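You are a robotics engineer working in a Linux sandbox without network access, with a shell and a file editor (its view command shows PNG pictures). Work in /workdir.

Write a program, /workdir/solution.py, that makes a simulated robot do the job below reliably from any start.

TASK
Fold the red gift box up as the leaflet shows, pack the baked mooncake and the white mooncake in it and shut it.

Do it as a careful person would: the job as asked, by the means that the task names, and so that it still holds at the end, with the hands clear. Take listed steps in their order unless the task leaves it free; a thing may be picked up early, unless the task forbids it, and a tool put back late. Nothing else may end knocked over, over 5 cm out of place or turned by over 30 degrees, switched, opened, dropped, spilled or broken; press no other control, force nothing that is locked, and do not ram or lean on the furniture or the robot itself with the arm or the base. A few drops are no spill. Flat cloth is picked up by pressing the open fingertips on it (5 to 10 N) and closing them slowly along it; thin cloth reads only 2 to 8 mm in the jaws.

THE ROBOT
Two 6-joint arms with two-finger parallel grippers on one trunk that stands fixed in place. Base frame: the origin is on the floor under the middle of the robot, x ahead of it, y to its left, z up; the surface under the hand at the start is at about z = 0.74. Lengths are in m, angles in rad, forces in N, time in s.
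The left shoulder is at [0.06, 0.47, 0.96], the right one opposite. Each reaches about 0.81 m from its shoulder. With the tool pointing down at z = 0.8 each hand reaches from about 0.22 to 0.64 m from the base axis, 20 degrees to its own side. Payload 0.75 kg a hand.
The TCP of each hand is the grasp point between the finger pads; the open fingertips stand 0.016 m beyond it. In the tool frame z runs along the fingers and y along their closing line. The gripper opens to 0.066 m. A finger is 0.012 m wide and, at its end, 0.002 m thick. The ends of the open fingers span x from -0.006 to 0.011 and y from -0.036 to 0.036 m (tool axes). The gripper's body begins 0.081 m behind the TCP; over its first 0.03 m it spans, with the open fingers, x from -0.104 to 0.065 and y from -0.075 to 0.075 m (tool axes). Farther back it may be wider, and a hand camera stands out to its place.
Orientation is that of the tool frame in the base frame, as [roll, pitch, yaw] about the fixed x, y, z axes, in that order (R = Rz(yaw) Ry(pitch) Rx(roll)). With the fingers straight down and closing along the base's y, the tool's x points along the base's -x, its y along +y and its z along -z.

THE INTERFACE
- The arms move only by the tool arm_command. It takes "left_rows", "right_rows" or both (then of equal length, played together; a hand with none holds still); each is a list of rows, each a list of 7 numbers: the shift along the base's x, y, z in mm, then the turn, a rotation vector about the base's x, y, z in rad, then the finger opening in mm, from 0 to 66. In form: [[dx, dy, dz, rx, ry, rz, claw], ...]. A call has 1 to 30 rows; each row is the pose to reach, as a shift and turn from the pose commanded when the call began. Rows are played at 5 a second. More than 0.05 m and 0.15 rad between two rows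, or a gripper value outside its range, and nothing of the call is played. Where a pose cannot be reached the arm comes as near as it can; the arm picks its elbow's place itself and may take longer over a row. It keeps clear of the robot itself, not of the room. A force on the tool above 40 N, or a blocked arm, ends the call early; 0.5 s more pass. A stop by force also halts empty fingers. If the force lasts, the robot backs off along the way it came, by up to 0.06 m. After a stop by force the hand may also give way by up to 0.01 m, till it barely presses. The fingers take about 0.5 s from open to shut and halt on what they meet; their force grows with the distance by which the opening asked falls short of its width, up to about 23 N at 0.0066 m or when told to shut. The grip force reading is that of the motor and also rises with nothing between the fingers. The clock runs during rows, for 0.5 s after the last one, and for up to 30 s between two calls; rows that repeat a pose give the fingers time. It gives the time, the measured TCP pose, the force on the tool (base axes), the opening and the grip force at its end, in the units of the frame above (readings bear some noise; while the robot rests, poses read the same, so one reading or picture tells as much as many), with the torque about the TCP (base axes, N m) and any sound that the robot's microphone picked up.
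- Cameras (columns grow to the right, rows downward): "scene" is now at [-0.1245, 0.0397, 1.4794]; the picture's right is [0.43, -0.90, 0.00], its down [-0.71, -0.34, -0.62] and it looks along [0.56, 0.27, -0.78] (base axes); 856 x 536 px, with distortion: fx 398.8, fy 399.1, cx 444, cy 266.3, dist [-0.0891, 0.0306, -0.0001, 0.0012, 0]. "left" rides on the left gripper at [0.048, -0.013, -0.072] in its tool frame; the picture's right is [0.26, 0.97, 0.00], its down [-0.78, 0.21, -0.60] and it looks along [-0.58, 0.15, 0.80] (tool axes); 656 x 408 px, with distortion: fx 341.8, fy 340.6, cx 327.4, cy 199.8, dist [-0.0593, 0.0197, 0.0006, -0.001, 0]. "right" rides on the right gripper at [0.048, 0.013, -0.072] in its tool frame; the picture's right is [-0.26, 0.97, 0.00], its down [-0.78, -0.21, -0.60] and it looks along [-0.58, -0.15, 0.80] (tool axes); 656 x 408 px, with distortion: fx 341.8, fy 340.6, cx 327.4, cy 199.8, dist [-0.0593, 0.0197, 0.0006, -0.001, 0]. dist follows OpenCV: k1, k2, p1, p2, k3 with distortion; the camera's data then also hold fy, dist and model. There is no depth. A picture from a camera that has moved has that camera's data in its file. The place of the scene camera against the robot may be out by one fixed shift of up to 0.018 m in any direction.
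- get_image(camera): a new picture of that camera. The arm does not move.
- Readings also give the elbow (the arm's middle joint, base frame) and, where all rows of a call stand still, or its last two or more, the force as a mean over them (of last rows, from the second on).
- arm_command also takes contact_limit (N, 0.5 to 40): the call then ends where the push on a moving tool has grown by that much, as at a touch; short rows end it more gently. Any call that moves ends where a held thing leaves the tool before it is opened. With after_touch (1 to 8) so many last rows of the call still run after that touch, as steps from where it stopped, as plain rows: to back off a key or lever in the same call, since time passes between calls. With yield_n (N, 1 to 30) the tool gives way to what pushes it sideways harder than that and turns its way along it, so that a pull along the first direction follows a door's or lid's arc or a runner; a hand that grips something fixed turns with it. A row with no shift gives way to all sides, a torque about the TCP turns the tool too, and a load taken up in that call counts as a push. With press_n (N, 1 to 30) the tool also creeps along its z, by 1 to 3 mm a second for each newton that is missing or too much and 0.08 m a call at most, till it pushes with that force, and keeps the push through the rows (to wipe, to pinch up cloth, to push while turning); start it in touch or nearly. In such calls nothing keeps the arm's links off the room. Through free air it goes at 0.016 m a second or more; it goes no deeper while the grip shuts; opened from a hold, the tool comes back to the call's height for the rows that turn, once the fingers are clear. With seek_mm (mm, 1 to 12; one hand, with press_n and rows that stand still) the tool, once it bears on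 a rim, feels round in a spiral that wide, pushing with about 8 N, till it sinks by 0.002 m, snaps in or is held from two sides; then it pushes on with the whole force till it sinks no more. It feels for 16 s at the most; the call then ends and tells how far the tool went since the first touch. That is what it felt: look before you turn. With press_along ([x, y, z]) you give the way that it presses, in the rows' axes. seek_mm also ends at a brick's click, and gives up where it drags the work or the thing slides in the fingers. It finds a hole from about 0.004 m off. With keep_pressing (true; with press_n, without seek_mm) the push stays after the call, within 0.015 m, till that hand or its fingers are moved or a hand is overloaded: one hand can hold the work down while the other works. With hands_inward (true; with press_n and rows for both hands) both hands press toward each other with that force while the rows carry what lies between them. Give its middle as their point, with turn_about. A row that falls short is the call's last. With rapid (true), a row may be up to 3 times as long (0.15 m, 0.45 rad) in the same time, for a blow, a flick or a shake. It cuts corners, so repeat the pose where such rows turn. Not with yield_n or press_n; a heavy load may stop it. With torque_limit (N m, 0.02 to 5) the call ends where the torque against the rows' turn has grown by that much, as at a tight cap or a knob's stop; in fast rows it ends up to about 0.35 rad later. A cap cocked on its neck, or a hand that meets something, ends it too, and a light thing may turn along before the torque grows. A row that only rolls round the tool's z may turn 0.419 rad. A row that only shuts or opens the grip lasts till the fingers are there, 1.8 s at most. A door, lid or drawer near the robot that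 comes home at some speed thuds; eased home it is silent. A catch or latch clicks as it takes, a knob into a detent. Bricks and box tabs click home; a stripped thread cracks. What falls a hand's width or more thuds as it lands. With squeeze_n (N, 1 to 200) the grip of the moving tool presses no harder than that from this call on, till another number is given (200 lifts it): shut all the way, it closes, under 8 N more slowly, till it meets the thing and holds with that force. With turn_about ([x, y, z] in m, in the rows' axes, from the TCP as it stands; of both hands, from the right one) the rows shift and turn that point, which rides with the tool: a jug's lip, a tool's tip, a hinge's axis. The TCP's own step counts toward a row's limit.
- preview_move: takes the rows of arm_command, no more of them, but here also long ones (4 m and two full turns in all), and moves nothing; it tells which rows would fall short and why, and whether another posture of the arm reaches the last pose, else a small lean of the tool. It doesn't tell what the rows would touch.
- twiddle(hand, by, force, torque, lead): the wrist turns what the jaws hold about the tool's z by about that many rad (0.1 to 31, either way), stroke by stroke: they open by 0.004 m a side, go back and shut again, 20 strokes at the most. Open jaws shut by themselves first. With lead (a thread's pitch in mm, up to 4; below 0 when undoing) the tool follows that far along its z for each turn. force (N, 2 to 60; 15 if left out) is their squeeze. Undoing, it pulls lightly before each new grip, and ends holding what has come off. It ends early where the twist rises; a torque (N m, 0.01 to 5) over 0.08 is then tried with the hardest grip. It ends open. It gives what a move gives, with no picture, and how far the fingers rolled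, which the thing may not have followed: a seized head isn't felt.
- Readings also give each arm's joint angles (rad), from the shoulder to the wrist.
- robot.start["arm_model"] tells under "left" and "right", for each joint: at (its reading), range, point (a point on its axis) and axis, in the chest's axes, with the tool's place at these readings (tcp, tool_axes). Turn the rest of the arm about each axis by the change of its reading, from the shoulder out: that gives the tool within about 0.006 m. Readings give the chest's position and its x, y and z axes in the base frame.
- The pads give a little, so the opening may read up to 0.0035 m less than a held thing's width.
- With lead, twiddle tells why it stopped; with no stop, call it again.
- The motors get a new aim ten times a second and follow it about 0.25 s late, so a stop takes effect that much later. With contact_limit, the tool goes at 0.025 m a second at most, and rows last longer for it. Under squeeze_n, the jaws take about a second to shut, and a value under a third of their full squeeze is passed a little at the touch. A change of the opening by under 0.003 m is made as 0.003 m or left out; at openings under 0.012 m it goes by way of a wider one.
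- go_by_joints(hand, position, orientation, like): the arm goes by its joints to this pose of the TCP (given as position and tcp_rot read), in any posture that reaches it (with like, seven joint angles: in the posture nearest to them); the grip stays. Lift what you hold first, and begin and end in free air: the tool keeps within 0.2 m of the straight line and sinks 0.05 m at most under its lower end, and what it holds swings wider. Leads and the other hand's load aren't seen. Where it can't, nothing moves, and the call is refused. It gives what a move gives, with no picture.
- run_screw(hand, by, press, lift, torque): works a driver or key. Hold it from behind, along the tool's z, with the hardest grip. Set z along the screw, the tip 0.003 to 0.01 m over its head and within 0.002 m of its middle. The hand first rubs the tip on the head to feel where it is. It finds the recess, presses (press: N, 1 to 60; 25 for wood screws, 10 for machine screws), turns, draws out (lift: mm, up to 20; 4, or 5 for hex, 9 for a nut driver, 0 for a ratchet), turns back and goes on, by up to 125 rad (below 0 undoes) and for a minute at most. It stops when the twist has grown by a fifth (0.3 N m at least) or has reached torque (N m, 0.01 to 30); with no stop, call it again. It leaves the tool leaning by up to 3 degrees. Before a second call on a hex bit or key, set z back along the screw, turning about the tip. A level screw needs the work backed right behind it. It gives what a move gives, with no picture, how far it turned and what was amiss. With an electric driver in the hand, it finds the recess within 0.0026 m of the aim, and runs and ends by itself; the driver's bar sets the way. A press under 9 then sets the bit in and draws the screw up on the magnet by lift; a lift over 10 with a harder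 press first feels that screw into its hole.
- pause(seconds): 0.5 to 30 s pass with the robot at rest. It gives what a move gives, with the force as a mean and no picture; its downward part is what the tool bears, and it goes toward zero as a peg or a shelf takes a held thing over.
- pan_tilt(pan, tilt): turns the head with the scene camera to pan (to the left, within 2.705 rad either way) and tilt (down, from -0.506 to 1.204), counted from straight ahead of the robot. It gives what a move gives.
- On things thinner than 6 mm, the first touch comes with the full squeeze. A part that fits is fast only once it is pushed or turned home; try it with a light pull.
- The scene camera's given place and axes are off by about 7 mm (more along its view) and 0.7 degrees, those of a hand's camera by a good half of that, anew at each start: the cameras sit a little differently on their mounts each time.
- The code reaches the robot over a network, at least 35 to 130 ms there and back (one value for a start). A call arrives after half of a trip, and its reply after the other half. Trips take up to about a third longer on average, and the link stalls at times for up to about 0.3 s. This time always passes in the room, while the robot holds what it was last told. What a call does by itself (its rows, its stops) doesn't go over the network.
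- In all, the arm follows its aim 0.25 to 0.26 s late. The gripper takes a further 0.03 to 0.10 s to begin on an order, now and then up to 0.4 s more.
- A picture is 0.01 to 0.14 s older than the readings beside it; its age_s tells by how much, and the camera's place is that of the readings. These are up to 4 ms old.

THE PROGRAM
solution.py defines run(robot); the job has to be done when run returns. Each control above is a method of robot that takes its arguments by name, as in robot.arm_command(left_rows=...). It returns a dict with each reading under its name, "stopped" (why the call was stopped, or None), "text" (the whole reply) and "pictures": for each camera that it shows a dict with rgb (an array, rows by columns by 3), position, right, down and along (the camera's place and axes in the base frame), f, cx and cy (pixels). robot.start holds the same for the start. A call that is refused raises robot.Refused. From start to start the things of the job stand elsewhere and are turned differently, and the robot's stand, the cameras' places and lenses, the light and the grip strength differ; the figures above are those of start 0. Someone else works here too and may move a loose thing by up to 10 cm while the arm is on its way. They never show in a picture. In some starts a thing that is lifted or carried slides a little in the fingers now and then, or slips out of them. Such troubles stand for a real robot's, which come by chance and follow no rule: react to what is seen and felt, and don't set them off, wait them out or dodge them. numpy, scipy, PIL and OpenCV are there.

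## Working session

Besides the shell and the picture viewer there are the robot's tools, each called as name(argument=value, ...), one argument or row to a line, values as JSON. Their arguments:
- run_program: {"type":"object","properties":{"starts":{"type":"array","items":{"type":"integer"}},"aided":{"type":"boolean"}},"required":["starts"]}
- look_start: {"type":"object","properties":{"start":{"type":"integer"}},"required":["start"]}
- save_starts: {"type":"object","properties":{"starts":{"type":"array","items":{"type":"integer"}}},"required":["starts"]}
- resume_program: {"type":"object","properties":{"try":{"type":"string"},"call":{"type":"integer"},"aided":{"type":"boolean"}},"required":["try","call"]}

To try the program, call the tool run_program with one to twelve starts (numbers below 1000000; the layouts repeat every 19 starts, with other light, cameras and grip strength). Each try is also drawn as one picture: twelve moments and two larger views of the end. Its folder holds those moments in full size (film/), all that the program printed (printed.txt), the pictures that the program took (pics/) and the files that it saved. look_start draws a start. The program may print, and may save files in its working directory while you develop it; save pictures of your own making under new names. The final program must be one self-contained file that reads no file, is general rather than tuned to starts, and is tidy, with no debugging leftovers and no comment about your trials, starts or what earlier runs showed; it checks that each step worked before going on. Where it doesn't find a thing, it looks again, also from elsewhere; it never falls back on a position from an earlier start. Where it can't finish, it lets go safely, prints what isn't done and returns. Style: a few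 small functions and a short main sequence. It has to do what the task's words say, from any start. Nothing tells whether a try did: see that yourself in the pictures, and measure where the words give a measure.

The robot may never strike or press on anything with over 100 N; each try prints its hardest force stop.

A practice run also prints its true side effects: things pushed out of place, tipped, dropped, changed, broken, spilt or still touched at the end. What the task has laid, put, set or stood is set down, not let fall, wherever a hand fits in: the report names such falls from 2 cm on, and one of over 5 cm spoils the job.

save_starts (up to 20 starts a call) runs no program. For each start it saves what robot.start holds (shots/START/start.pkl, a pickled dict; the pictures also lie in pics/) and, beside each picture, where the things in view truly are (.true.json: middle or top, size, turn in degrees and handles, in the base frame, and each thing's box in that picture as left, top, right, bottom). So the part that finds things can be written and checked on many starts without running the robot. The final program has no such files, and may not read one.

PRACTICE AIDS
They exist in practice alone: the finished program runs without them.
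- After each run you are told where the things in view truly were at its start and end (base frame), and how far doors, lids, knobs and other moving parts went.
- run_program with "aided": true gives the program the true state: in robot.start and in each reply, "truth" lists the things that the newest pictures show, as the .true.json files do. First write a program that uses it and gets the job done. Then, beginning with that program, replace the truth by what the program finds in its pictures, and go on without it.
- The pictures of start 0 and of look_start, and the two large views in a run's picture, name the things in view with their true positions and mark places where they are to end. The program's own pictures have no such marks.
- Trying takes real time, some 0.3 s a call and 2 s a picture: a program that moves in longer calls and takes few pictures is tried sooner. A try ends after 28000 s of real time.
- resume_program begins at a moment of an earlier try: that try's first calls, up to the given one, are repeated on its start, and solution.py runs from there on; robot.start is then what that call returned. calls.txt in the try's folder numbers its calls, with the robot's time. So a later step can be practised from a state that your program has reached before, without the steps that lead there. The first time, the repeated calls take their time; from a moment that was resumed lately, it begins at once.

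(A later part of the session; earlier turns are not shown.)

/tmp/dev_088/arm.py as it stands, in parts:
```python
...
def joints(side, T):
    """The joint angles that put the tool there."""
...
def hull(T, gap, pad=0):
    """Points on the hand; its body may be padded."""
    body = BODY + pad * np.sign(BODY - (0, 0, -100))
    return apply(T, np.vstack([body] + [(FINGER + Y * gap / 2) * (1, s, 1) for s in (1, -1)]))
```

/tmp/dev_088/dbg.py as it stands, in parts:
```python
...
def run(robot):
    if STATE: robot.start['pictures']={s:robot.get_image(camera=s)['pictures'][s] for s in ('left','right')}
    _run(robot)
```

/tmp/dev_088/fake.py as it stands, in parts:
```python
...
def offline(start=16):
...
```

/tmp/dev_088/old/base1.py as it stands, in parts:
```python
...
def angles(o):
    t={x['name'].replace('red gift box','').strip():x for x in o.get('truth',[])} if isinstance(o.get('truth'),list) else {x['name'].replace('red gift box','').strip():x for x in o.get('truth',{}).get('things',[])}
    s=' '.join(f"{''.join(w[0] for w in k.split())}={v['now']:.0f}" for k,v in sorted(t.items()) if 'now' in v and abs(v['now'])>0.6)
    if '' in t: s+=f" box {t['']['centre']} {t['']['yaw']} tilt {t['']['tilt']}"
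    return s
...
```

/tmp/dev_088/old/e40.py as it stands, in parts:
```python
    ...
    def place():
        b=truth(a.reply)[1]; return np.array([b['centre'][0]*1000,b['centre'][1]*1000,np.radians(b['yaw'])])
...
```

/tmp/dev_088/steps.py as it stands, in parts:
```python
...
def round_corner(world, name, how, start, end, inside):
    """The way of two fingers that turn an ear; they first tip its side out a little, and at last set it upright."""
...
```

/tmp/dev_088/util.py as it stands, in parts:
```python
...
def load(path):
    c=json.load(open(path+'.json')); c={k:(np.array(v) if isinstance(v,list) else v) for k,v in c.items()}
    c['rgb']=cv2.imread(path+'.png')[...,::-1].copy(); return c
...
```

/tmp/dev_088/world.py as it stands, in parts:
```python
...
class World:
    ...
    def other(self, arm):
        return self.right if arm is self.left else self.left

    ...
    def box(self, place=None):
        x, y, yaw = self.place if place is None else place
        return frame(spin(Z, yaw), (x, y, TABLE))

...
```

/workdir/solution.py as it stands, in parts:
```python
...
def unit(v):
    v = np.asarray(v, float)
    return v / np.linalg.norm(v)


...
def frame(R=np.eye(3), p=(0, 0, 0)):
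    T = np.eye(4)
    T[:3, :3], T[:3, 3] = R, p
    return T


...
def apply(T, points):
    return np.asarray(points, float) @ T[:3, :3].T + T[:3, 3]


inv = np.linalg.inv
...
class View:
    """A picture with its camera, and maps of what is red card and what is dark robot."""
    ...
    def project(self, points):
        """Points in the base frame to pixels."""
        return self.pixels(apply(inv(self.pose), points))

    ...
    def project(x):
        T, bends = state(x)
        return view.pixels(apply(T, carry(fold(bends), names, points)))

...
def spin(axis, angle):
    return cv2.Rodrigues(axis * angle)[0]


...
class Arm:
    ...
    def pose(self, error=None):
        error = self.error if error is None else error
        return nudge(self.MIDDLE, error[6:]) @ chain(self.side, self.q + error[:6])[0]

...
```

View /workdir/runs/089_start2/film.png

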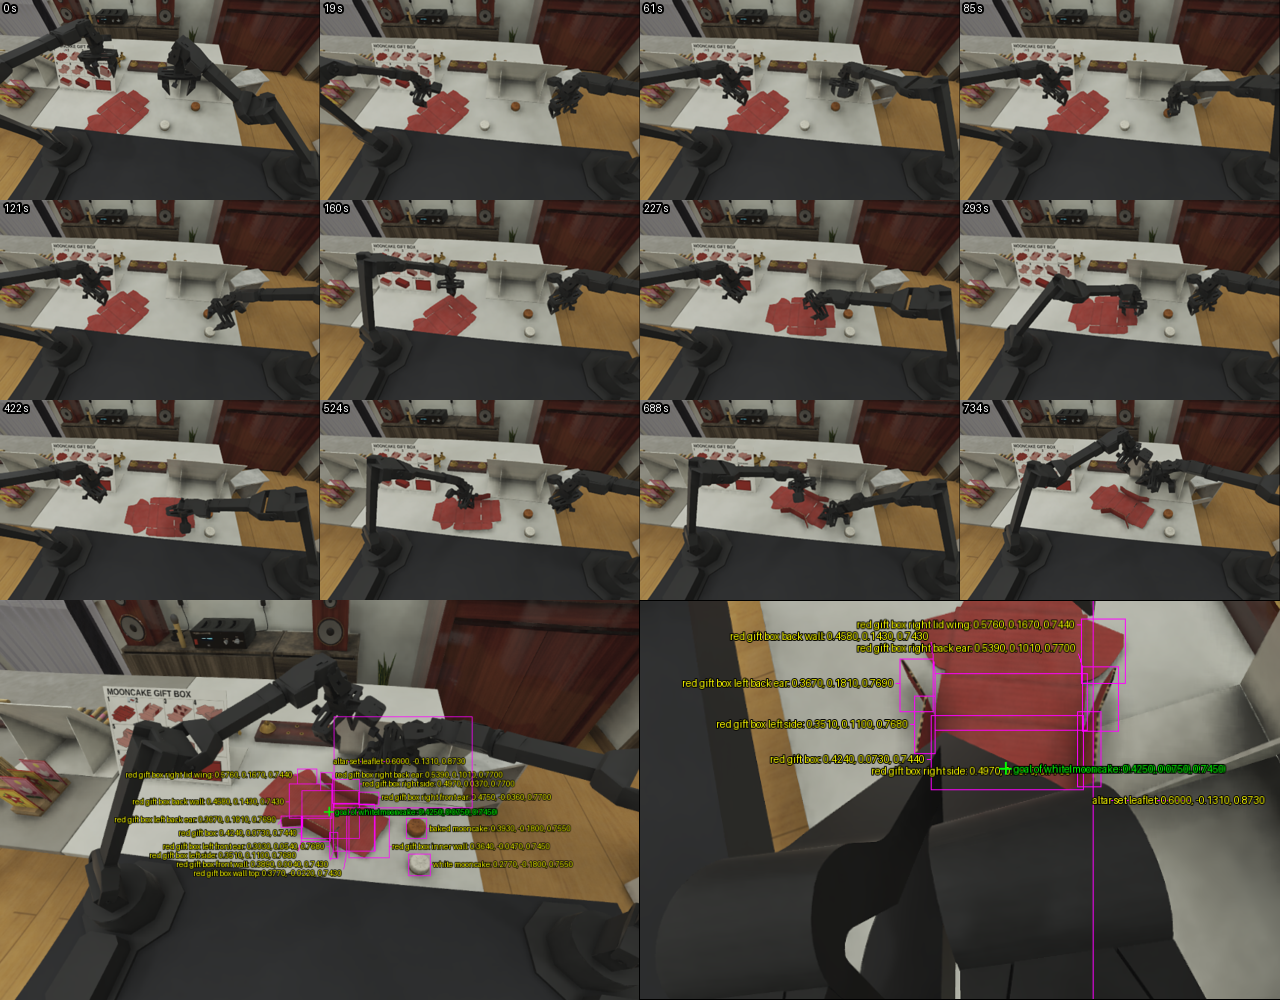

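```bash
cd /workdir; awk '/^== 5 /{f=1} f' runs/089_start2/printed.txt | cut -c1-230 | head -14; echo; echo "### 3"; awk '/^== 17 /{f=1} f' runs/089_start3/printed.txt | cut -c1-160 | grep -v "^search\|^cake" | head -32; echo; echo "### 6"; awk '/^== 18 /{f=1} /^== 19/{f=0} f' runs/089_start6/printed.txt | cut -c1-160 | grep -v "^search\|^cake" | head -22;  echo "### 11"; awk '/^== 19 /{f=1} /^== 20/{f=0} f' runs/089_start11/printed.txt | cut -c1-160 | grep -v "^search\|^cake" | head -12
```

```text
== 5 fold_ear fear+ t=604 cpu 91 wall 746
   drag [-4.  2.] to [387.  50.] miss [ 5. -1.] yaw 6 7 l touch -0.9 lag [-1.9 -0.5] dz -0.1 F [ 6. -3.  3.] reach 410
   drag [-5.  1.] to [387.  50.] miss [ 2. -1.] yaw 7 7 l touch -1.0 lag [-2.3 -1.3] dz 0.0 F [ 6. -2.  2.] reach 409
  plan  | l cost 0.55 tilt 26 az 132 cam -140 | r cost 0.79 tilt 40 az -98 cam 82
   in l tip [ 68.4 -52.9  48.1] err [ -7.9 -20.8  20.7] gap 44 F [  4.5 -15.9   2.6] | bear+=-17 bear-=-38 fear+=50 fear-=-39 front=-14 inner=2 side+=103 side-=91 top=17 box [424.  69. 763.] -28 t5
look 85 l n 7 share 0.04 mis 0.07 step [0.6 0.4 0. ] [-0.   0.1 -0.1] bear+=-20 bear-=-40 fear+=61 fear-=-39 side+=82 side-=92 top=7
fear+ seen 56.0 bear+=-17 bear-=-38 fear+=26 fear-=-39 side+=82 side-=91 top=2 box [426.  74. 744.] -28 t1
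   in l tip [ 92.1 -16.8  43. ] err [ 3.6 -3.3 14.3] gap 21 F [ 0.6 -1.5  3.1] | bear+=-17 bear-=-38 fear+=17 fear-=-39 front=-9 side+=120 side-=91 top=7 box [425.  74. 746.] -28 t2
look 86 l n 14 share 0.06 mis 0.09 step [-1.1 -0.9 -0.7] [ 0.  -0.4  0.4] bear+=-20 bear-=-40 fear+=101 fear-=-39 side+=93 side-=92 top=7
look 87 l n 23 share 0.07 mis 0.18 step [2.8 5.8 4. ] [-0.2 -0.1  0.3] bear+=-20 bear-=-40 fear+=-4 fear-=-39 side+=90 side-=92 top=7
look 88 l n 33 share 0.17 mis 0.06 step [-3.   7.5 11.4] [-0.3  0.5 -0.4] bear+=-20 bear-=-40 fear+=31 fear-=-39 side+=88 side-=92 top=7
look 89 l n 46 share 0.19 mis 0.03 step [26.5 -9.8 -5.6] [-0.8 -6.9  8.3] bear+=-20 bear-=-40 fear+=21 fear-=-39 side+=93 side-=93 top=6
TROUBLE fold_ear ('fear+',) cannot make out the box's fear+ | bear+=-17 bear-=-38 fear+=-24 fear-=-39 front=-4 side+=88 side-=91 top=4 box [424.  75. 745.] -27 t0
TROUBLE fold_ear ('fear+',) it found no way there; nothing moved | bear+=-17 bear-=-38 fear+=-24 fear-=-39 front=-4 side+=88 side-=91 top=4 box [424.  75. 745.] -27 t0

### 3
== 17 raise_back t=1620 cpu 231 wall 1990
  plan  | l cost 0.15 tilt 17 az 67 cam 94 | r cost 0.27 tilt 15 az -79 cam 101
look 184 r n 127 share 0.69 mis 0.02 step [ 1.   0.4 -1.2] [-0.   0.   0.1] flap=54
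   lifted 3.1 back=43 box [385. -88. 741.] 2 t0
look 185 r n 229 share 0.73 mis 0.01 step [ 1.1 -0.3 -0.9] [ 0.5 -0.4  0.8] back=13 flap=53
back seen back=13 flap=53 | back=14 flap=53 box [383. -89. 741.] 1 t0
  plan  | l cost 0.30 tilt 47 az 91 cam 91 | r cost 0.30 tilt 58 az -89 cam 91
look 186 r n 295 share 0.74 mis 0.01 step [-0.5 -0.8 -1.1] [ 0.2 -0.2 -0.2] back=13 flap=53
 4 l tip [  2.8 177.5  57.9] err [ 2.2  1.7 -1.5] gap 1 F [ 0.5  1.1 -4.3] | back=26 flap=52 lid=3 box [383. -89. 742.] 1 t1
 in l tip [  3.7  44.7 140.3] err [3.4 0.8 2.7] gap 1 F [-5.   8.2  0.1] | back=87 flap=52 lid=9 box [383. -88. 745.] 1 t4
look 187 r n 449 share 0.74 mis 0.02 step [-0.9 -1.5 -0.7] [ 0.2  0.2 -0.4] back=42 flap=51 lid=3
back seen back=42 flap=51 lid=3 | back=43 flap=52 box [383. -88. 741.] 1 t0
== 18 pack_cake baked t=1706 cpu 241 wall 2084
look 188 r n 452 share 0.75 mis 0.01 step [ 0.3 -0.8 -0.8] [-0.   0.   0.2] back=42 flap=51 lid=3
TROUBLE pack_cake ('baked',) no room to carry the baked cake | flap=52 box [383. -88. 742.] 1 t0
survey [   1.   380.  -125.     0.2] {'baked': None, 'white': array([ 396.1, -189.5,  740. ])}
look 189 r n 479 share 0.72 mis 0.01 step [35.9 26.2 23.2] [ 0.1 -5.5  6.2] back=42 flap=50 lid=3
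TROUBLE pack_cake ('baked',) no room to carry the white cake | back=43 flap=52 box [383. -88. 741.] 1 t0
survey [  1.  395.  -70.    0.1] {'baked': None, 'white': array([ 403.9, -148.2,  740. ])}
TROUBLE pack_cake ('baked',) no room to carry the white cake | back=43 flap=52 box [383. -88. 741.] 1 t0
survey [  1.  380.  -95.    0.2] {'baked': None, 'white': array([ 396.2, -162.3,  740. ])}
TROUBLE pack_cake ('baked',) no room to carry the white cake | back=43 flap=52 box [383. -88. 741.] 1 t0
survey [  1.  390.  -85.    0.2] {'baked': None, 'white': array([ 402.1, -152.5,  740. ])}
TROUBLE pack_cake ('baked',) no room to carry the white cake | back=43 flap=52 box [383. -88. 741.] 1 t0
survey [  1.  390.  -75.    0.1] {'baked': None, 'white': array([ 398.8, -151.9,  740. ])}
TROUBLE pack_cake ('baked',) no room to carry the white cake | back=43 flap=52 box [383. -88. 741.] 1 t0
Not done (no room to carry the white cake): pack_cake baked, pack_cake white, shut_lid

### 6
== 18 pack_cake baked t=1437 cpu 188 wall 1717
look 136 r n 119 share 0.69 mis 0.01 step [ 0.6 -1.1 -0.5] [ 0.1 -0.   0.1] back=42 flap=47
look 137 r n 202 share 0.69 mis 0.01 step [-0.  -2.1 -1.3] [ 0.1 -0.3  0.7] back=42 flap=47
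   haul r cost 0.13 grip 9.0 to [387. -28.] miss [ 3. -1.] yaw -1 back=41 box [386. -34. 741.] -1 t0
look 138 r n 204 share 0.72 mis 0.01 step [ 0.4  0.1 -0. ] [ 0.  0. -0.] back=41 flap=47
TROUBLE pack_cake ('baked',) no room to carry the baked cake | back=42 flap=48 box [379. -42. 741.] -1 t0
survey [  1.  390.  -50.    0.1] {'baked': array([ 332.3, -114.9,  740. ]), 'white': array([ 394. , -180.3,  740. ])}
look 139 r n 400 share 0.72 mis 0.00 step [29.2 10.9 10.4] [ 0.1 -5.4  6.1] back=40 flap=46
  plan cake (260, 0) | r cost 0.08 tilt 0 az -180 cam -10
   cake white [140] [ 392.4 -157.7  740. ] seen [ 401.5 -182.5  740. ] true [ 395. -189.  755.]
  plan cake (20, 0) | r cost 0.04 tilt 0 az -180 cam 110
   cake white [141] [ 401.5 -182.5  740. ] seen [ 398.6 -180.5  740. ] true [ 395. -189.  755.]
   close [142] [-0.2  0.2  0. ]
   grip 51.6 2.8 height 12.0
   grip 51.6 3.0 true [ 377. -188.  765.]
   cake white [144] [ 381. -180.  740.] seen [ 381.6 -179.1  740. ] true [ 378. -187.  755.]
  plan cake (260, 0) | r cost 0.39 tilt 0 az -180 cam -10
   cake baked [145] [330.6 -92.3 740. ] seen [ 336.9 -117.1  740. ] true [ 331. -122.  755.]
  plan cake (180, 0) | r cost 0.40 tilt 0 az -180 cam -90
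   cake baked [146] [ 336.9 -117.1  740. ] seen [ 334.6 -119.1  740. ] true [ 331. -122.  755.]
   close [147] [-0.8 -0.1  0. ]
   grip 51.3 3.5 height 61.848157076305824
### 11
== 19 pack_cake white t=1854 cpu 236 wall 2182
look 186 r n 167 share 0.69 mis 0.01 step [-0.2 -0.6  0. ] [ 0.  -0.  -0.1] back=44 flap=46 lid=2
TROUBLE pack_cake ('white',) no room to carry the white cake | back=46 flap=49 box [394. -33. 741.] -1 t0
survey [  0.8 395.  -55.    0.1] {'white': array([ 390.3, -138.4,  740. ])}
  plan cake (180, 0) | r cost 0.24 tilt 0 az -180 cam -90
   cake white [188] [ 388.9 -110.5  740. ] seen [ 389.9 -135.8  740. ] true [ 390. -139.  755.]
  plan cake (20, 0) | r cost 0.14 tilt 0 az -180 cam 110
   cake white [189] [ 389.9 -135.8  740. ] seen [ 390.2 -131.3  740. ] true [ 390. -139.  755.]
   close [190] [0.7 0.4 0. ]
   grip 52.5 2.9 height 12.0
   grip 52.3 2.3 true [ 397. -188.  765.]
   cake white [192] [ 398. -180.  740.] seen [ 397.6 -179.2  740. ] true [ 397. -188.  755.]
```

```bash
cd /workdir; for s in 3 6 11; do echo "### $s"; awk '/^== 2 /{exit} 1' runs/089_start$s/printed.txt | grep "survey\|   cake\|grip.*true\|TROUBLE" | cut -c1-150; done; awk '/^== 7 /{f=1} /^== 9 /{f=0} f' runs/089_start3/printed.txt | grep -v "^search\|^cake\|^look" | cut -c1-190 | head -24; ls runs/089_start2/film
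```

```text
### 3
survey [  1.2 435.  230.   -1.7] {'baked': array([339.3,   5.3, 740. ]), 'white': array([437. , -60.7, 740. ])}
   cake white [12] [429.1 -61.8 740. ] seen [434.6 -54.6 740. ] true [435. -60. 755.]
   grip 51.9 3.5 true [ 395. -185.  766.]
   cake white [15] [ 398. -180.  740.] seen [ 397.9 -178.4  740. ] true [ 397. -185.  755.]
   cake baked [16] [331.4   4.1 740. ] seen [336.7   9.8 740. ] true [336.   6. 755.]
   grip 51.5 3.9 true [379. -21. 767.]
   cake baked [19] [379. -20. 740.] seen [376.9 -21.9 740. ] true [377. -25. 755.]
   cake baked [20] [376.9 -21.9 740. ] seen [377.3 -21.3 740. ] true [377. -25. 755.]
   grip 51.9 2.8 true [378. -24. 765.]
   cake baked [23] [379. -20. 740.] seen [379.7 -20.4 740. ] true [379. -24. 755.]
### 6
survey [  1.  405.  275.    1.4] {'baked': array([357.1, 118.3, 740. ]), 'white': array([435.1, -52.2, 740. ])}
   cake white [12] [429.4 -56.2 740. ] seen [429.9 -59.7 740. ] true [430. -65. 755.]
   grip 51.9 2.9 true [ 397. -188.  770.]
   cake white [15] [ 400. -180.  740.] seen [ 398.2 -178.4  740. ] true [ 395. -189.  755.]
   cake baked [16] [351.3 114.3 740. ] seen [352.6 108.9 740. ] true [351. 107. 755.]
   grip 51.3 3.5 true [342. -23. 764.]
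   cake baked [19] [343. -20. 740.] seen [343.8 -19.6 740. ] true [340. -22. 755.]
   cake baked [20] [343.8 -19.6 740. ] seen [342.3 -14.5 740. ] true [340. -22. 755.]
   grip 52.2 2.2 true [341. -29. 765.]
   cake baked [23] [343. -20. 740.] seen [342.6 -21.5 740. ] true [341. -29. 755.]
### 11
survey [  1.1 390.  245.    2.5] {'baked': array([444.8, -97.4, 740. ]), 'white': array([366. , -70.4, 740. ])}
   cake baked [12] [444.3 -90.2 740. ] seen [440.6 -80.4 740. ] true [442. -91. 755.]
   grip 50.4 4.7 true [ 398. -190.  767.]
   cake baked [15] [ 398. -180.  740.] seen [ 398.2 -180.8  740. ] true [ 398. -191.  755.]
   cake white [16] [365.5 -63.2 740. ] seen [363.4 -56.2 740. ] true [365. -66. 755.]
   grip 51.2 4.7 true [363. -31. 763.]
   cake white [19] [360. -20. 740.] seen [361.4 -19.7 740. ] true [362. -29. 755.]
   cake white [20] [361.4 -19.7 740. ] seen [360.7 -19.8 740. ] true [362. -29. 755.]
   grip 52.5 2.9 true [363. -30. 766.]
   cake white [23] [360. -20. 740.] seen [361.4 -19.4 740. ] true [364. -28. 755.]
== 7 fold_ear fear- t=855 cpu 142 wall 1103
   drag [31.  5.] to [405. 176.] miss [-1. -6.] yaw -0 1 l touch -1.0 lag [9.4 5.9] dz -0.1 F [-8.  4. 12.] reach 451
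  plan  | r cost 0.89 tilt 26 az -114 cam -33 | l cost 0.54 tilt 30 az 92 cam -88
   in r tip [-48.9 -40.8  35.1] err [0. 0. 0.] gap 20 F [-2.8 -3.9  2.4] | bear+=94 bear-=-30 fear+=91 fear-=108 side+=88 side-=83 top=9 box [404. 167. 741.] 1 t0
fear- seen 56.0 bear+=94 bear-=-30 fear+=91 fear-=60 side+=88 side-=81 top=9 box [404. 167. 741.] 1 t0
TROUBLE fold_ear ('fear-',) the right arm stopped short: out of reach | bear+=94 bear-=-30 fear+=91 fear-=-26 side+=88 side-=90 top=9 box [403. 168. 741.] 0 t0
survey [  1.2 405.  200.   -0. ] {'baked': array([ 479.4, -107.5,  740. ]), 'white': array([ 390.4, -187.4,  740. ])}
  plan cake (280, 15) | r cost 0.36 tilt 15 az -170 cam 10
   cake baked [121] [ 484.8 -108.6  740. ] seen [ 486.5 -101.1  740. ] true [ 482. -105.  755.]
   close [122] [ 0.5 -0.3  0. ]
   grip 51.5 2.0 height 12.0
   grip 51.5 2.2 true [373. -23. 763.]
   cake baked [124] [379. -20. 740.] seen [377.8 -19.7 740. ] true [375. -23. 755.]
  plan cake (0, 15) | r cost 0.33 tilt 15 az -90 cam 90
   cake baked [125] [377.8 -19.7 740. ] seen [377.7 -18.7 740. ] true [375. -23. 755.]
   close [126] [-0.2  0.9  0. ]
   grip 52.3 2.8 height 12.0
   grip 51.5 3.2 true [375. -26. 763.]
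   cake baked [128] [379. -20. 740.] seen [378.7 -21.4 740. ] true [376. -25. 755.]
   drag [-23. -23.] to [387. 176.] miss [6. 3.] yaw -2 -4 l touch -1.1 lag [-4.6 -6.2] dz 0.0 F [6. 0. 7.] reach 438
   drag [-32.   0.] to [361. 179.] miss [5. 1.] yaw -4 -4 l touch -1.1 lag [-4.1 -2.2] dz 0.2 F [ 7. -3.  3.] reach 416
  plan  | l cost 0.56 tilt 10 az 123 cam 145 | r cost 1.00 tilt 30 az -96 cam 84
   in l tip [-80.1 -16.6  26.8] err [ 1.3 -2.1  1.8] gap 14 F [ 3.9 -4.1 -0.3] | bear+=94 bear-=-30 fear+=91 fear-=168 side+=88 side-=93 top=9 box [365. 177. 741.] -5 t0
fear- seen 89.5 bear+=94 bear-=-30 fear+=91 fear-=89 side+=88 side-=86 top=9 box [365. 177. 742.] -5 t0
00_0s.png
01_19s.png
02_61s.png
03_85s.png
04_121s.png
05_160s.png
06_227s.png
07_293s.png
08_422s.png
09_524s.png
10_688s.png
11_734s.png
```

```bash
cd /workdir; cat > /tmp/m.py <<'E'
import cv2,sys,numpy as np
ims=[cv2.resize(cv2.imread(f),(656,408)) for f in sys.argv[1:]]
if len(ims)%2: ims.append(ims[0]*0)
cv2.imwrite('/tmp/a.png',np.vstack([np.hstack(ims[i:i+2]) for i in range(0,len(ims),2)]))
E
d=runs/089_start2; python3 /tmp/m.py $d/look084.jpg $d/look085.jpg $d/look087.jpg $d/film/10_688s.png; grep -n -A22 "^3[5-9][0-9] 60[3-5].*pause" $d/calls.txt | head -0; awk '$2>600 && $2<700' $d/calls.txt | tr '\n' ';'
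```

```text
334 604.5 s pause;335 609.3 s arm_command;336 613.8 s arm_command;337 613.8 s get_image;338 615.8 s arm_command;339 617.0 s arm_command;340 618.2 s arm_command;341 619.4 s arm_command;342 619.4 s get_image;343 621.3 s arm_command;344 621.4 s get_image;345 623.4 s arm_command;346 624.6 s arm_command;347 626.0 s arm_command;348 627.1 s arm_command;349 627.2 s get_image;350 633.2 s arm_command;351 638.0 s arm_command;352 638.1 s get_image;353 640.3 s arm_command;354 643.4 s arm_command;355 643.4 s get_image;356 644.8 s arm_command;357 646.2 s arm_command;358 652.0 s arm_command;359 653.2 s arm_command;360 655.8 s pause;361 659.2 s arm_command;362 660.4 s arm_command;363 660.4 s get_image;364 664.1 s arm_command;365 665.5 s arm_command;366 671.0 s arm_command;367 673.5 s pause;368 676.5 s arm_command;369 677.6 s arm_command;370 679.2 s arm_command;371 679.3 s get_image;372 687.9 s arm_command;373 688.0 s get_image;374 698.0 s arm_command;375 699.0 s arm_command;376 699.1 s get_image;
```

View /tmp/a.png

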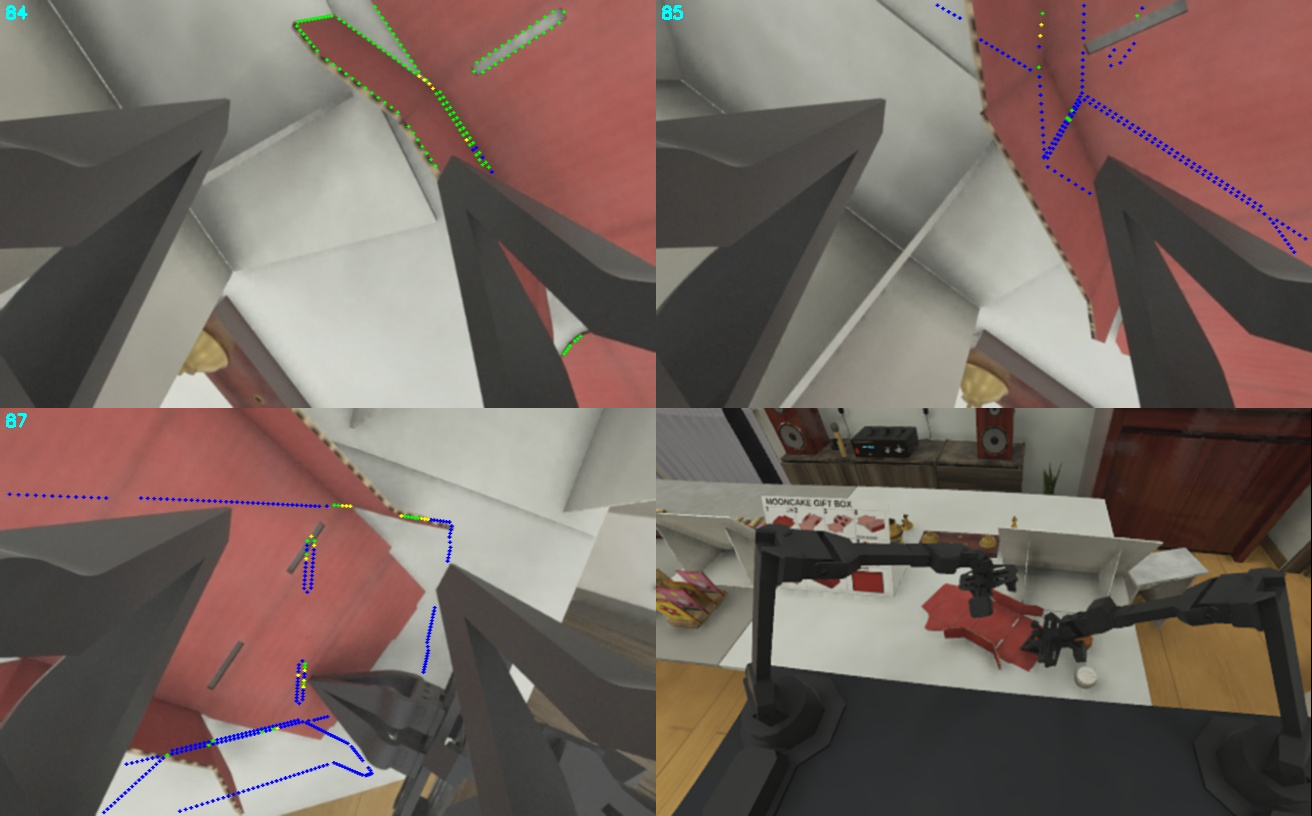

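```bash
cd /workdir; cat dev/looks.py; grep -n "class View" -A32 dev/vis.py | head -60; grep -n "def table_front" -A22 dev/find.py; python3 - <<'E'
import pickle
for s in range(1,13):
    d,a=pickle.load(open(f'/workdir/runs/089_start{s}/w5.pkl','rb')); print(s,round(d['edge']),d['state'][24:26].round(),end=' | ')
E
```

```text
import sys,glob,cv2,numpy as np
d=sorted(glob.glob(f'/workdir/runs/{int(sys.argv[1]):03d}_start'+(sys.argv[2] if sys.argv[2]!='-' else '*')))[0]
ids=[int(x) for x in sys.argv[3:]]
fs=[f'{d}/look{i:03d}.jpg' for i in ids] if ids else sorted(glob.glob(d+'/look*.jpg'))[-6:]
ims=[cv2.imread(f) for f in fs]; ims=[i for i in ims if i is not None]
c=min(len(ims),2 if len(ims)<=4 else 3)
while len(ims)%c: ims.append(ims[0]*0)
cv2.imwrite('/tmp/a.png',np.vstack([np.hstack(ims[i:i+c]) for i in range(0,len(ims),c)]))
6:class View:
7-    """A picture with its camera, and maps of what is red card and what is dark robot."""
8-
9-    def __init__(self, picture):
10-        self.pose = frame(np.array([picture[k] for k in ('right', 'down', 'along')]).T,
11-                          np.array(picture['position']) * 1000)
12-        self.picture = picture  #D
13-        self.focal = np.array([picture['f'], picture.get('fy', picture['f'])])
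14-        self.middle = np.array([picture['cx'], picture['cy']])
15-        self.dist = np.array(picture.get('dist', np.zeros(5)))
16-        self.rgb = cv2.GaussianBlur(np.float32(picture['rgb']), (0, 0), 0.8)
17-        self.log = np.log(self.rgb + 8)
18-        r, g, b = self.log.transpose(2, 0, 1)
19-        self.red = np.clip((r - g - np.maximum(g - b, 0) - 0.28) / 0.2, 0, 1)
20-        light = self.rgb.max(2)
21-        dark = (light < 0.5 * np.percentile(light, 97)) & (self.red < 0.3)
22-        self.dark = np.float32(cv2.morphologyEx(np.uint8(dark), cv2.MORPH_OPEN, np.ones((7, 7))))
23-        self.near_dark = cv2.dilate(self.dark, np.ones((7, 7)))
24-
25-    def mask(self, points):
26-        """Take no notice of what lies within the outline of these points (base frame)."""
27-        outline = cv2.convexHull(np.int32(self.project(points)))
28-        for image in (self.dark, self.near_dark):
29-            cv2.fillConvexPoly(image, outline, 1)
30-
31-    def pixels(self, points):
32-        """Points in the camera's frame to pixels."""
33-        depth = np.maximum(points[..., 2], 5)
34-        x, y = np.clip(points[..., 0] / depth, -2, 2), np.clip(points[..., 1] / depth, -2, 2)
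35-        k1, k2, p1, p2, _ = self.dist
36-        rr = x * x + y * y
37-        gain = 1 + k1 * rr + k2 * rr * rr
38-        return self.middle + self.focal * np.stack([x * gain + 2 * p1 * x * y + p2 * (rr + 2 * x * x),
70:def table_front(view):
71-    """How far ahead the table begins; None if its edge does not show."""
72-    ground = on_table(np.arange(140, 400, 2), np.arange(-200, 60, 4))
73-    pixels = view.project(ground)
74-    blue, seen = view.sample(view.log[..., 2], pixels), view.holds(pixels)
75-    rise = np.clip(blue[4:] - blue[:-4], -0.4, 0.4) * seen[4:] * seen[:-4]
76-    print('front',ground[rise.mean(1).argmax() + 2, 0, 0],'%.2f'%rise.mean(1).max(),'%.2f'%rise.mean(1)[abs(np.arange(len(rise))-rise.mean(1).argmax())>8].max())  #D
77-    return ground[rise.mean(1).argmax() + 2, 0, 0] if rise.mean(1).max() > 0.12 else None
1 296 [415.  50.] | 2 196 [391.  48.] | 3 248 [406. 172.] | 4 296 [412.  50.] | 5 196 [387.  51.] | 6 250 [409. 176.] | 7 296 [414.  50.] | 8 296 [413.  49.] | 9 250 [410.  52.] | 10 252 [413.  50.] | 11 248 [409.  65.] | 12 296 [411.  52.] | 
```

```bash
cd /workdir; cat > /tmp/g.py <<'E'
import sys,pickle; sys.path.insert(0,'/workdir')
from solution import *
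d='/workdir/runs/089_start2/'
ims=[]
for i in (84,85,88,89):
    pic,box,*_=pickle.load(open(d+f'look{i:03d}.pkl','rb'))
    v=View(pic); place=(389,48,np.radians(7))
    v.pose=frame(spin(Z,place[2]),(place[0],place[1],740))@inv(box)
    im=np.ascontiguousarray(pic['rgb'][...,::-1]).copy()
    for x in range(440,621,20):
        for y in range(-240,61,20):
            P=np.array([[x,y,740.]]); 
            if apply(inv(v.pose),P)[0,2]<30: continue
            p=v.project(P)[0]
            if abs(p).max()<2000:
                cv2.circle(im,tuple(np.int32(p)),2,(255,0,0),-1)
                if x%40==0 and y%40==0: cv2.putText(im,f'{x},{y}',tuple(np.int32(p)+3),0,0.35,(255,0,0))
    ims.append(im)
cv2.imwrite('/tmp/a.png',np.vstack([np.hstack(ims[:2]),np.hstack(ims[2:])]))
E
python3 /tmp/g.py
```

```text
(no output)
```

View /tmp/a.png

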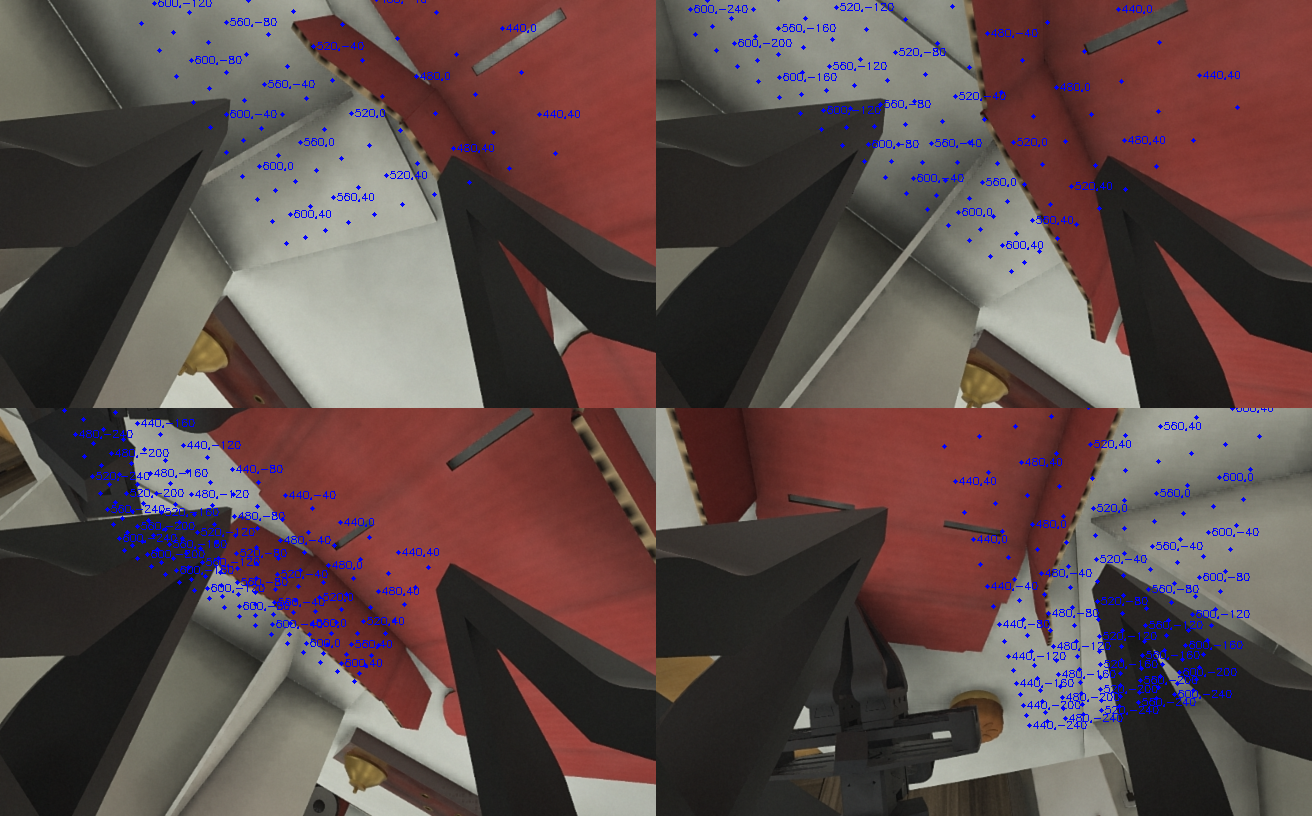

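```bash
cd /workdir; cat > /tmp/g2.py <<'E'
import sys,pickle; sys.path.insert(0,'/workdir')
from solution import *
d='/workdir/runs/089_start2/'
def view(i):
    pic,box,*_=pickle.load(open(d+f'look{i:03d}.pkl','rb'))
    v=View(pic); place=(389,48,np.radians(7))
    v.pose=frame(spin(Z,place[2]),(place[0],place[1],740))@inv(box); return v
def ray(v,p):
    K=np.array([[v.focal[0],0,v.middle[0]],[0,v.focal[1],v.middle[1]],[0,0,1]])
    q=cv2.undistortPoints(np.array([[p]],float),K,v.dist)[0,0]
    return v.pose[:3,3],v.pose[:3,:3]@np.r_[q,1]
pl=[]
for i,a,b in ((85,(340,143),(75,405)),(89,(438,112),(654,238)),(88,(290,243),(170,405))):
    v=view(i); o,r1=ray(v,a); _,r2=ray(v,b); n=unit(np.cross(r1,r2)); pl.append((n,n@o)); print(i,o,n)
    for r in (r1,r2): print('   at y=-10',o+r*(-10-o[1])/r[1])
for z in (745,800,850,900,950):
    A=np.array([p[0][:2] for p in pl]); b=np.array([p[1]-p[0][2]*z for p in pl]); print(z,np.linalg.lstsq(A,b,rcond=None)[:2])
E
python3 /tmp/g2.py; python3 -c "
import cv2
im=cv2.imread('/workdir/runs/089_start2/film/00_0s.png'); print(im.shape); h,w=im.shape[:2]
a=im[int(h*.2):int(h*.6),int(w*.55):int(w*.95)]; b=cv2.imread('/workdir/runs/089_start2/film/05_160s.png')[int(h*.2):int(h*.6),int(w*.5):int(w*.9)]
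import numpy as np
cv2.imwrite('/tmp/a.png',cv2.resize(b,None,fx=3,fy=3,interpolation=cv2.INTER_CUBIC))"
```

```text
85 [404.9  -2.8 889.1] [-0.1 -1.  -0.1]
   at y=-10 [591.9 -10.  662.9]
   at y=-10 [458.8 -10.  891. ]
89 [459.  107.6 940.5] [-0.7 -0.7  0.2]
   at y=-10 [520.7 -10.  736.7]
   at y=-10 [561.1 -10.  865. ]
88 [300.   44.2 899. ] [-0.2 -1.  -0. ]
   at y=-10 [602.7 -10.  754.3]
   at y=-10 [573.9 -10.  914.6]
745 (array([513.2,   0.6]), array([94.]))
800 (array([538.2,  -6.6]), array([102.1]))
850 (array([560.9, -13.1]), array([109.8]))
900 (array([583.6, -19.5]), array([117.7]))
950 (array([606.4, -26. ]), array([126.]))
(400, 640, 3)
```

View /tmp/a.png

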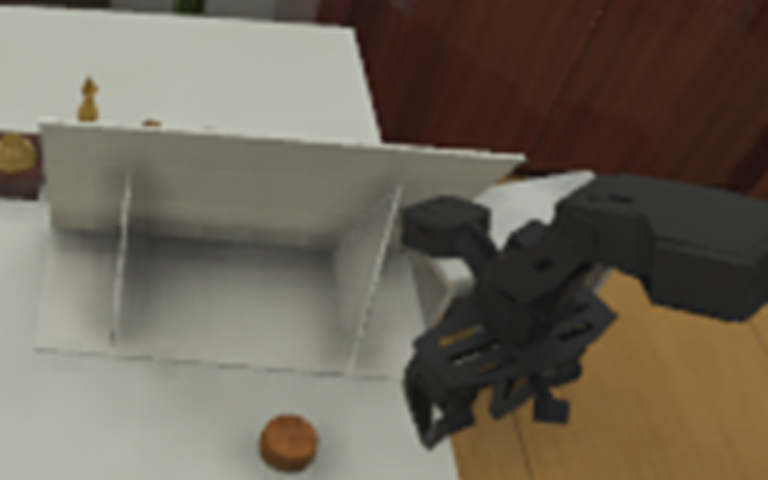

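```bash
cd /workdir; cat /tmp/late.py; cat dev/fake.py
```

```text
import sys; sys.path.insert(0,'/workdir/dev')
import fake,numpy as np
from fake import S
f=fake.offline(0); S.STATE,S.FIRST='/workdir/runs/087_start0/w17.pkl',17
f.get_image=lambda camera: __import__('pickle').load(open('/workdir/shots/0/start.pkl','rb'))
S.run(f)
"""A kinematic stand-in for the robot, for checking plans offline."""
import pickle,sys,numpy as np,time
sys.path.insert(0,'/workdir'); import solution as S
from scipy.spatial.transform import Rotation
class Fake:
    Refused=RuntimeError
    def __init__(s,start=16):
        s.start=pickle.load(open(f'/workdir/shots/{start}/start.pkl','rb')); s.r=dict(s.start); s.t=0; s.n=0
    def sync(s,w):
        s.w=w
    def out(s,side,T,gap=None):
        q=S.joints(side,T); q=q+S.give(side,q,np.zeros(3)); T=S.chain(side,q)[0]
        s.r[side+'_position']=list(T[:3,3]/1000); s.r[side+'_tcp_rot']=list(Rotation.from_matrix(T[:3,:3]).as_euler('xyz'))
        s.r[side+'_joint angles']=np.insert(q*(np.array([-1,1,1,-1,1,-1]) if side=='left' else 1),2,0)
        if gap is not None: s.r[side+"_finger_gap"]=(55 if gap==42 else 52 if gap==0 and s.soft else gap)/1000
        s.n+=1; return dict(s.r)
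    def go_by_joints(s,hand,position,orientation,like=None):
        s.t+=3; return s.out(hand,S.frame(Rotation.from_euler('xyz',orientation).as_matrix(),np.array(position)*1000))
    soft=False
    def arm_command(s,left_rows=None,right_rows=None,**o):
        s.soft=o.get('squeeze_n',4 if s.soft else 0)==4
        s.r['heard']='click click' if o.get('squeeze_n')==8 else None
        for side,rows in (('left',left_rows),('right',right_rows)):
            if rows:
                p=np.zeros(7)
                for r in rows:
                    assert np.linalg.norm(np.array(r[:3])-p[:3])<50,(r,p)
                    assert (Rotation.from_rotvec(r[3:6])*Rotation.from_rotvec(p[3:6]).inv()).magnitude()<0.15,(r,p)
                    p=np.array(r)
                s.t+=len(rows)*0.2+0.6; res=s.out(side,getattr(s.w,side).command,rows[-1][6])
        return res
    def get_image(s,camera): return s.start
    def pause(s,seconds): s.t+=seconds; return dict(s.r,time_s=s.t)
def offline(start=16):
    import json
    f=Fake(start); init=S.World.__init__
    def new(self,robot): init(self,robot); robot.sync(self)
    S.World.__init__=new
    def look(self,arm,*a,**k):
        f.n+=1; f.pics+=1; self.doubt={k:2 for k in self.doubt}; self.spread[24:,24:]=np.diag([1,1,1e-4])
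        for n in a:
            if n.startswith('wing'): self.angles[n]=max(self.angles[n],96) if self.angles[n]>80 else self.angles[n]
        return True
    def survey(self,measure):
        P=json.load(open('/workdir/dev/trueposes.json'))[start]
        t={c['name']:c for c in json.load(open(f'/workdir/shots/{start}/pics/000_scene.true.json'))['things']}
        if not self.cakes and not self.packed:
            self.place[:]=P[0]*1000,P[1]*1000,P[2]; self.cakes={n:np.array([*t[n+' mooncake']['centre'][:2],.74])*1000 for n in S.CAKES}
        self.loosen(18,4); measure(self.left)
    f.pics=0
    S.World.look=look; S.World.survey=survey; S.Arm.view=lambda *a:None; S.DEBUGPIC=lambda *a:None; S.save=lambda *a:None
    S.search_cake=lambda v,b,around,r,l=0:around; S.table_front=lambda v:S.EDGES[start]; S.tstr=lambda o:''; S.rep=lambda *a:None
    return f
if __name__=='__main__':
    f=offline(int(sys.argv[1]) if sys.argv[1:] else 16); t=time.time()
    if sys.argv[2:]: S.LAST=int(sys.argv[2])
    S.run(f); print('sim',f.t,'calls',f.n,'pics',f.pics,'cpu',time.time()-t)
```

```bash
cd /workdir; cat > /tmp/e2.py <<'E'
import sys; sys.path.insert(0,'/workdir/dev')
import fake,numpy as np,pickle
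from fake import S
from scipy.spatial import cKDTree
f=fake.offline(2); S.STATE,S.FIRST,S.LAST='/workdir/runs/089_start2/w5.pkl',5,5
f.get_image=lambda camera: pickle.load(open('/workdir/shots/2/start.pkl','rb'))
S.slide=lambda w,y: w.place.__setitem__(slice(None),(389,49,np.radians(7)))
te=S.turn_ear
def turn(w,arm,name,how,end,inside):
    o=w.other(arm); H=cKDTree(S.hull(o.aim,0))
    print('holder tip',S.apply(S.inv(w.box())@o.aim,S.TIP))
    for T,g in S.round_corner(w,name,how,w.angles[name],end,inside):
        P=S.hull(T,g); i=(P[:,0]-0.32*(P[:,2]-740)).argmax()
        print('gap %.0f'%g,'tip',S.apply(S.inv(w.box())@T,S.TIP),'far',P[i],'brace room %.0f'%(519+0.32*(P[i,2]-740)-P[i,0]),'other %.0f'%H.query(P)[0].min(),'q',np.degrees(S.joints(arm.side,T)).round())
    te(w,arm,name,how,end,inside)
S.turn_ear=turn
S.run(f)
E
python3 /tmp/e2.py 2>&1 | head -30
```

```text
== 5 fold_ear fear+ t=1 cpu 1 wall 0
  plan  | l cost 0.56 tilt 26 az 132 cam -140 | r cost 0.79 tilt 40 az -98 cam 82
holder tip [-45.  -62.    6.1]
gap 56 tip [ 90.7 -53.6  25.5] far [511.3  -3.8 777.8] brace room 20 other 40 q [ -47.   51.   68.   -1.   35. -102.]
gap 55 tip [ 91.2 -55.3  25.2] far [543.1 111.6 862.6] brace room 15 other 42 q [-47.  51.  67.  -1.  36. -97.]
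gap 54 tip [ 91.6 -57.   24.9] far [550.  101.2 867.6] brace room 10 other 42 q [-47.  52.  66.  -0.  36. -91.]
gap 54 tip [ 90.4 -58.7  24.9] far [553.4  91.6 871.8] brace room 8 other 41 q [-47.  52.  66.  -0.  36. -86.]
gap 55 tip [ 87.9 -60.2  25.3] far [555.3  80.  877.1] brace room 8 other 39 q [-48.  52.  66.  -0.  36. -81.]
gap 57 tip [ 86.8 -61.7  25.4] far [556.4  72.2 880.1] brace room 7 other 36 q [-48.  52.  65.   0.  37. -78.]
gap 57 tip [ 83.6 -62.8  25.9] far [556.   59.2 885.6] brace room 10 other 31 q [-48.  52.  66.   0.  37. -72.]
gap 57 tip [ 80.2 -63.2  26.4] far [554.   45.  891.3] brace room 13 other 25 q [-49.  51.  66.   1.  36. -65.]
gap 57 tip [ 76.6 -62.8  26.9] far [546.   71.4 880.8] brace room 18 other 25 q [-49.  51.  67.   1.  36. -58.]
gap 58 tip [ 74.  -63.   27.2] far [545.6  62.5 885. ] brace room 20 other 27 q [-49.  51.  67.   1.  36. -53.]
gap 56 tip [ 69.6 -61.1  27.9] far [542.9  51.3 890.7] brace room 24 other 33 q [-49.  50.  69.   1.  35. -47.]
gap 55 tip [ 66.7 -59.8  28.3] far [540.2  41.6 895.1] brace room 28 other 28 q [-50.  49.  70.   1.  35. -42.]
gap 52 tip [ 63.4 -56.4  28.7] far [535.2  29.7 900.5] brace room 35 other 17 q [-50.  48.  72.   2.  34. -34.]
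gap 50 tip [ 61.6 -53.7  29. ] far [530.1  18.2 904.8] brace room 42 other 7 q [-50.  48.  73.   2.  34. -27.]
gap 46 tip [ 60.6 -49.2  29.1] far [521.7   4.6 909.2] brace room 51 other 10 q [-50.  47.  74.   2.  33. -17.]
gap 44 tip [ 60.1 -45.7  29.2] far [474.   25.5 770.4] brace room 55 other 12 q [-50.  47.  75.   2.  32.  -8.]
fear+ seen 56.0 
holder tip [-45.  -62.    6.1]
gap 66 tip [100.4 -59.7  23.5] far [571.7  27.  896.5] brace room -3 other 41 q [-47.  54.  62.  -1.  38. -27.]
gap 66 tip [ 97.1 -58.5  24. ] far [566.4  19.9 899.2] brace room 4 other 41 q [-47.  53.  63.  -1.  38. -23.]
gap 66 tip [ 93.7 -56.6  24.5] far [560.6  13.7 901.7] brace room 10 other 34 q [-47.  52.  64.  -0.  37. -19.]
gap 66 tip [ 90.1 -56.   25. ] far [556.3  12.3 902.6] brace room 15 other 30 q [-47.  52.  66.  -0.  37. -19.]
gap 66 tip [ 86.2 -52.2  25.5] far [504.3  34.2 763.6] brace room 22 other 26 q [-48.  51.  68.  -0.  36. -15.]
gap 66 tip [ 83.  -47.6  26. ] far [502.3  36.7 765.3] brace room 25 other 27 q [-48.  50.  70.  -0.  35. -11.]
gap 66 tip [ 80.3 -42.3  26.4] far [500.5  40.  766.8] brace room 27 other 29 q [-48.  48.  72.  -0.  33.  -6.]
gap 66 tip [ 76.2 -36.7  26.9] far [496.7  43.9 768.1] brace room 31 other 29 q [-48.  47.  75.  -0.  32.  -4.]
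gap 64 tip [ 74.4 -30.4  27.1] far [494.9  46.7 769.7] brace room 34 other 30 q [-47.  46.  77.  -0.  31.   2.]
```

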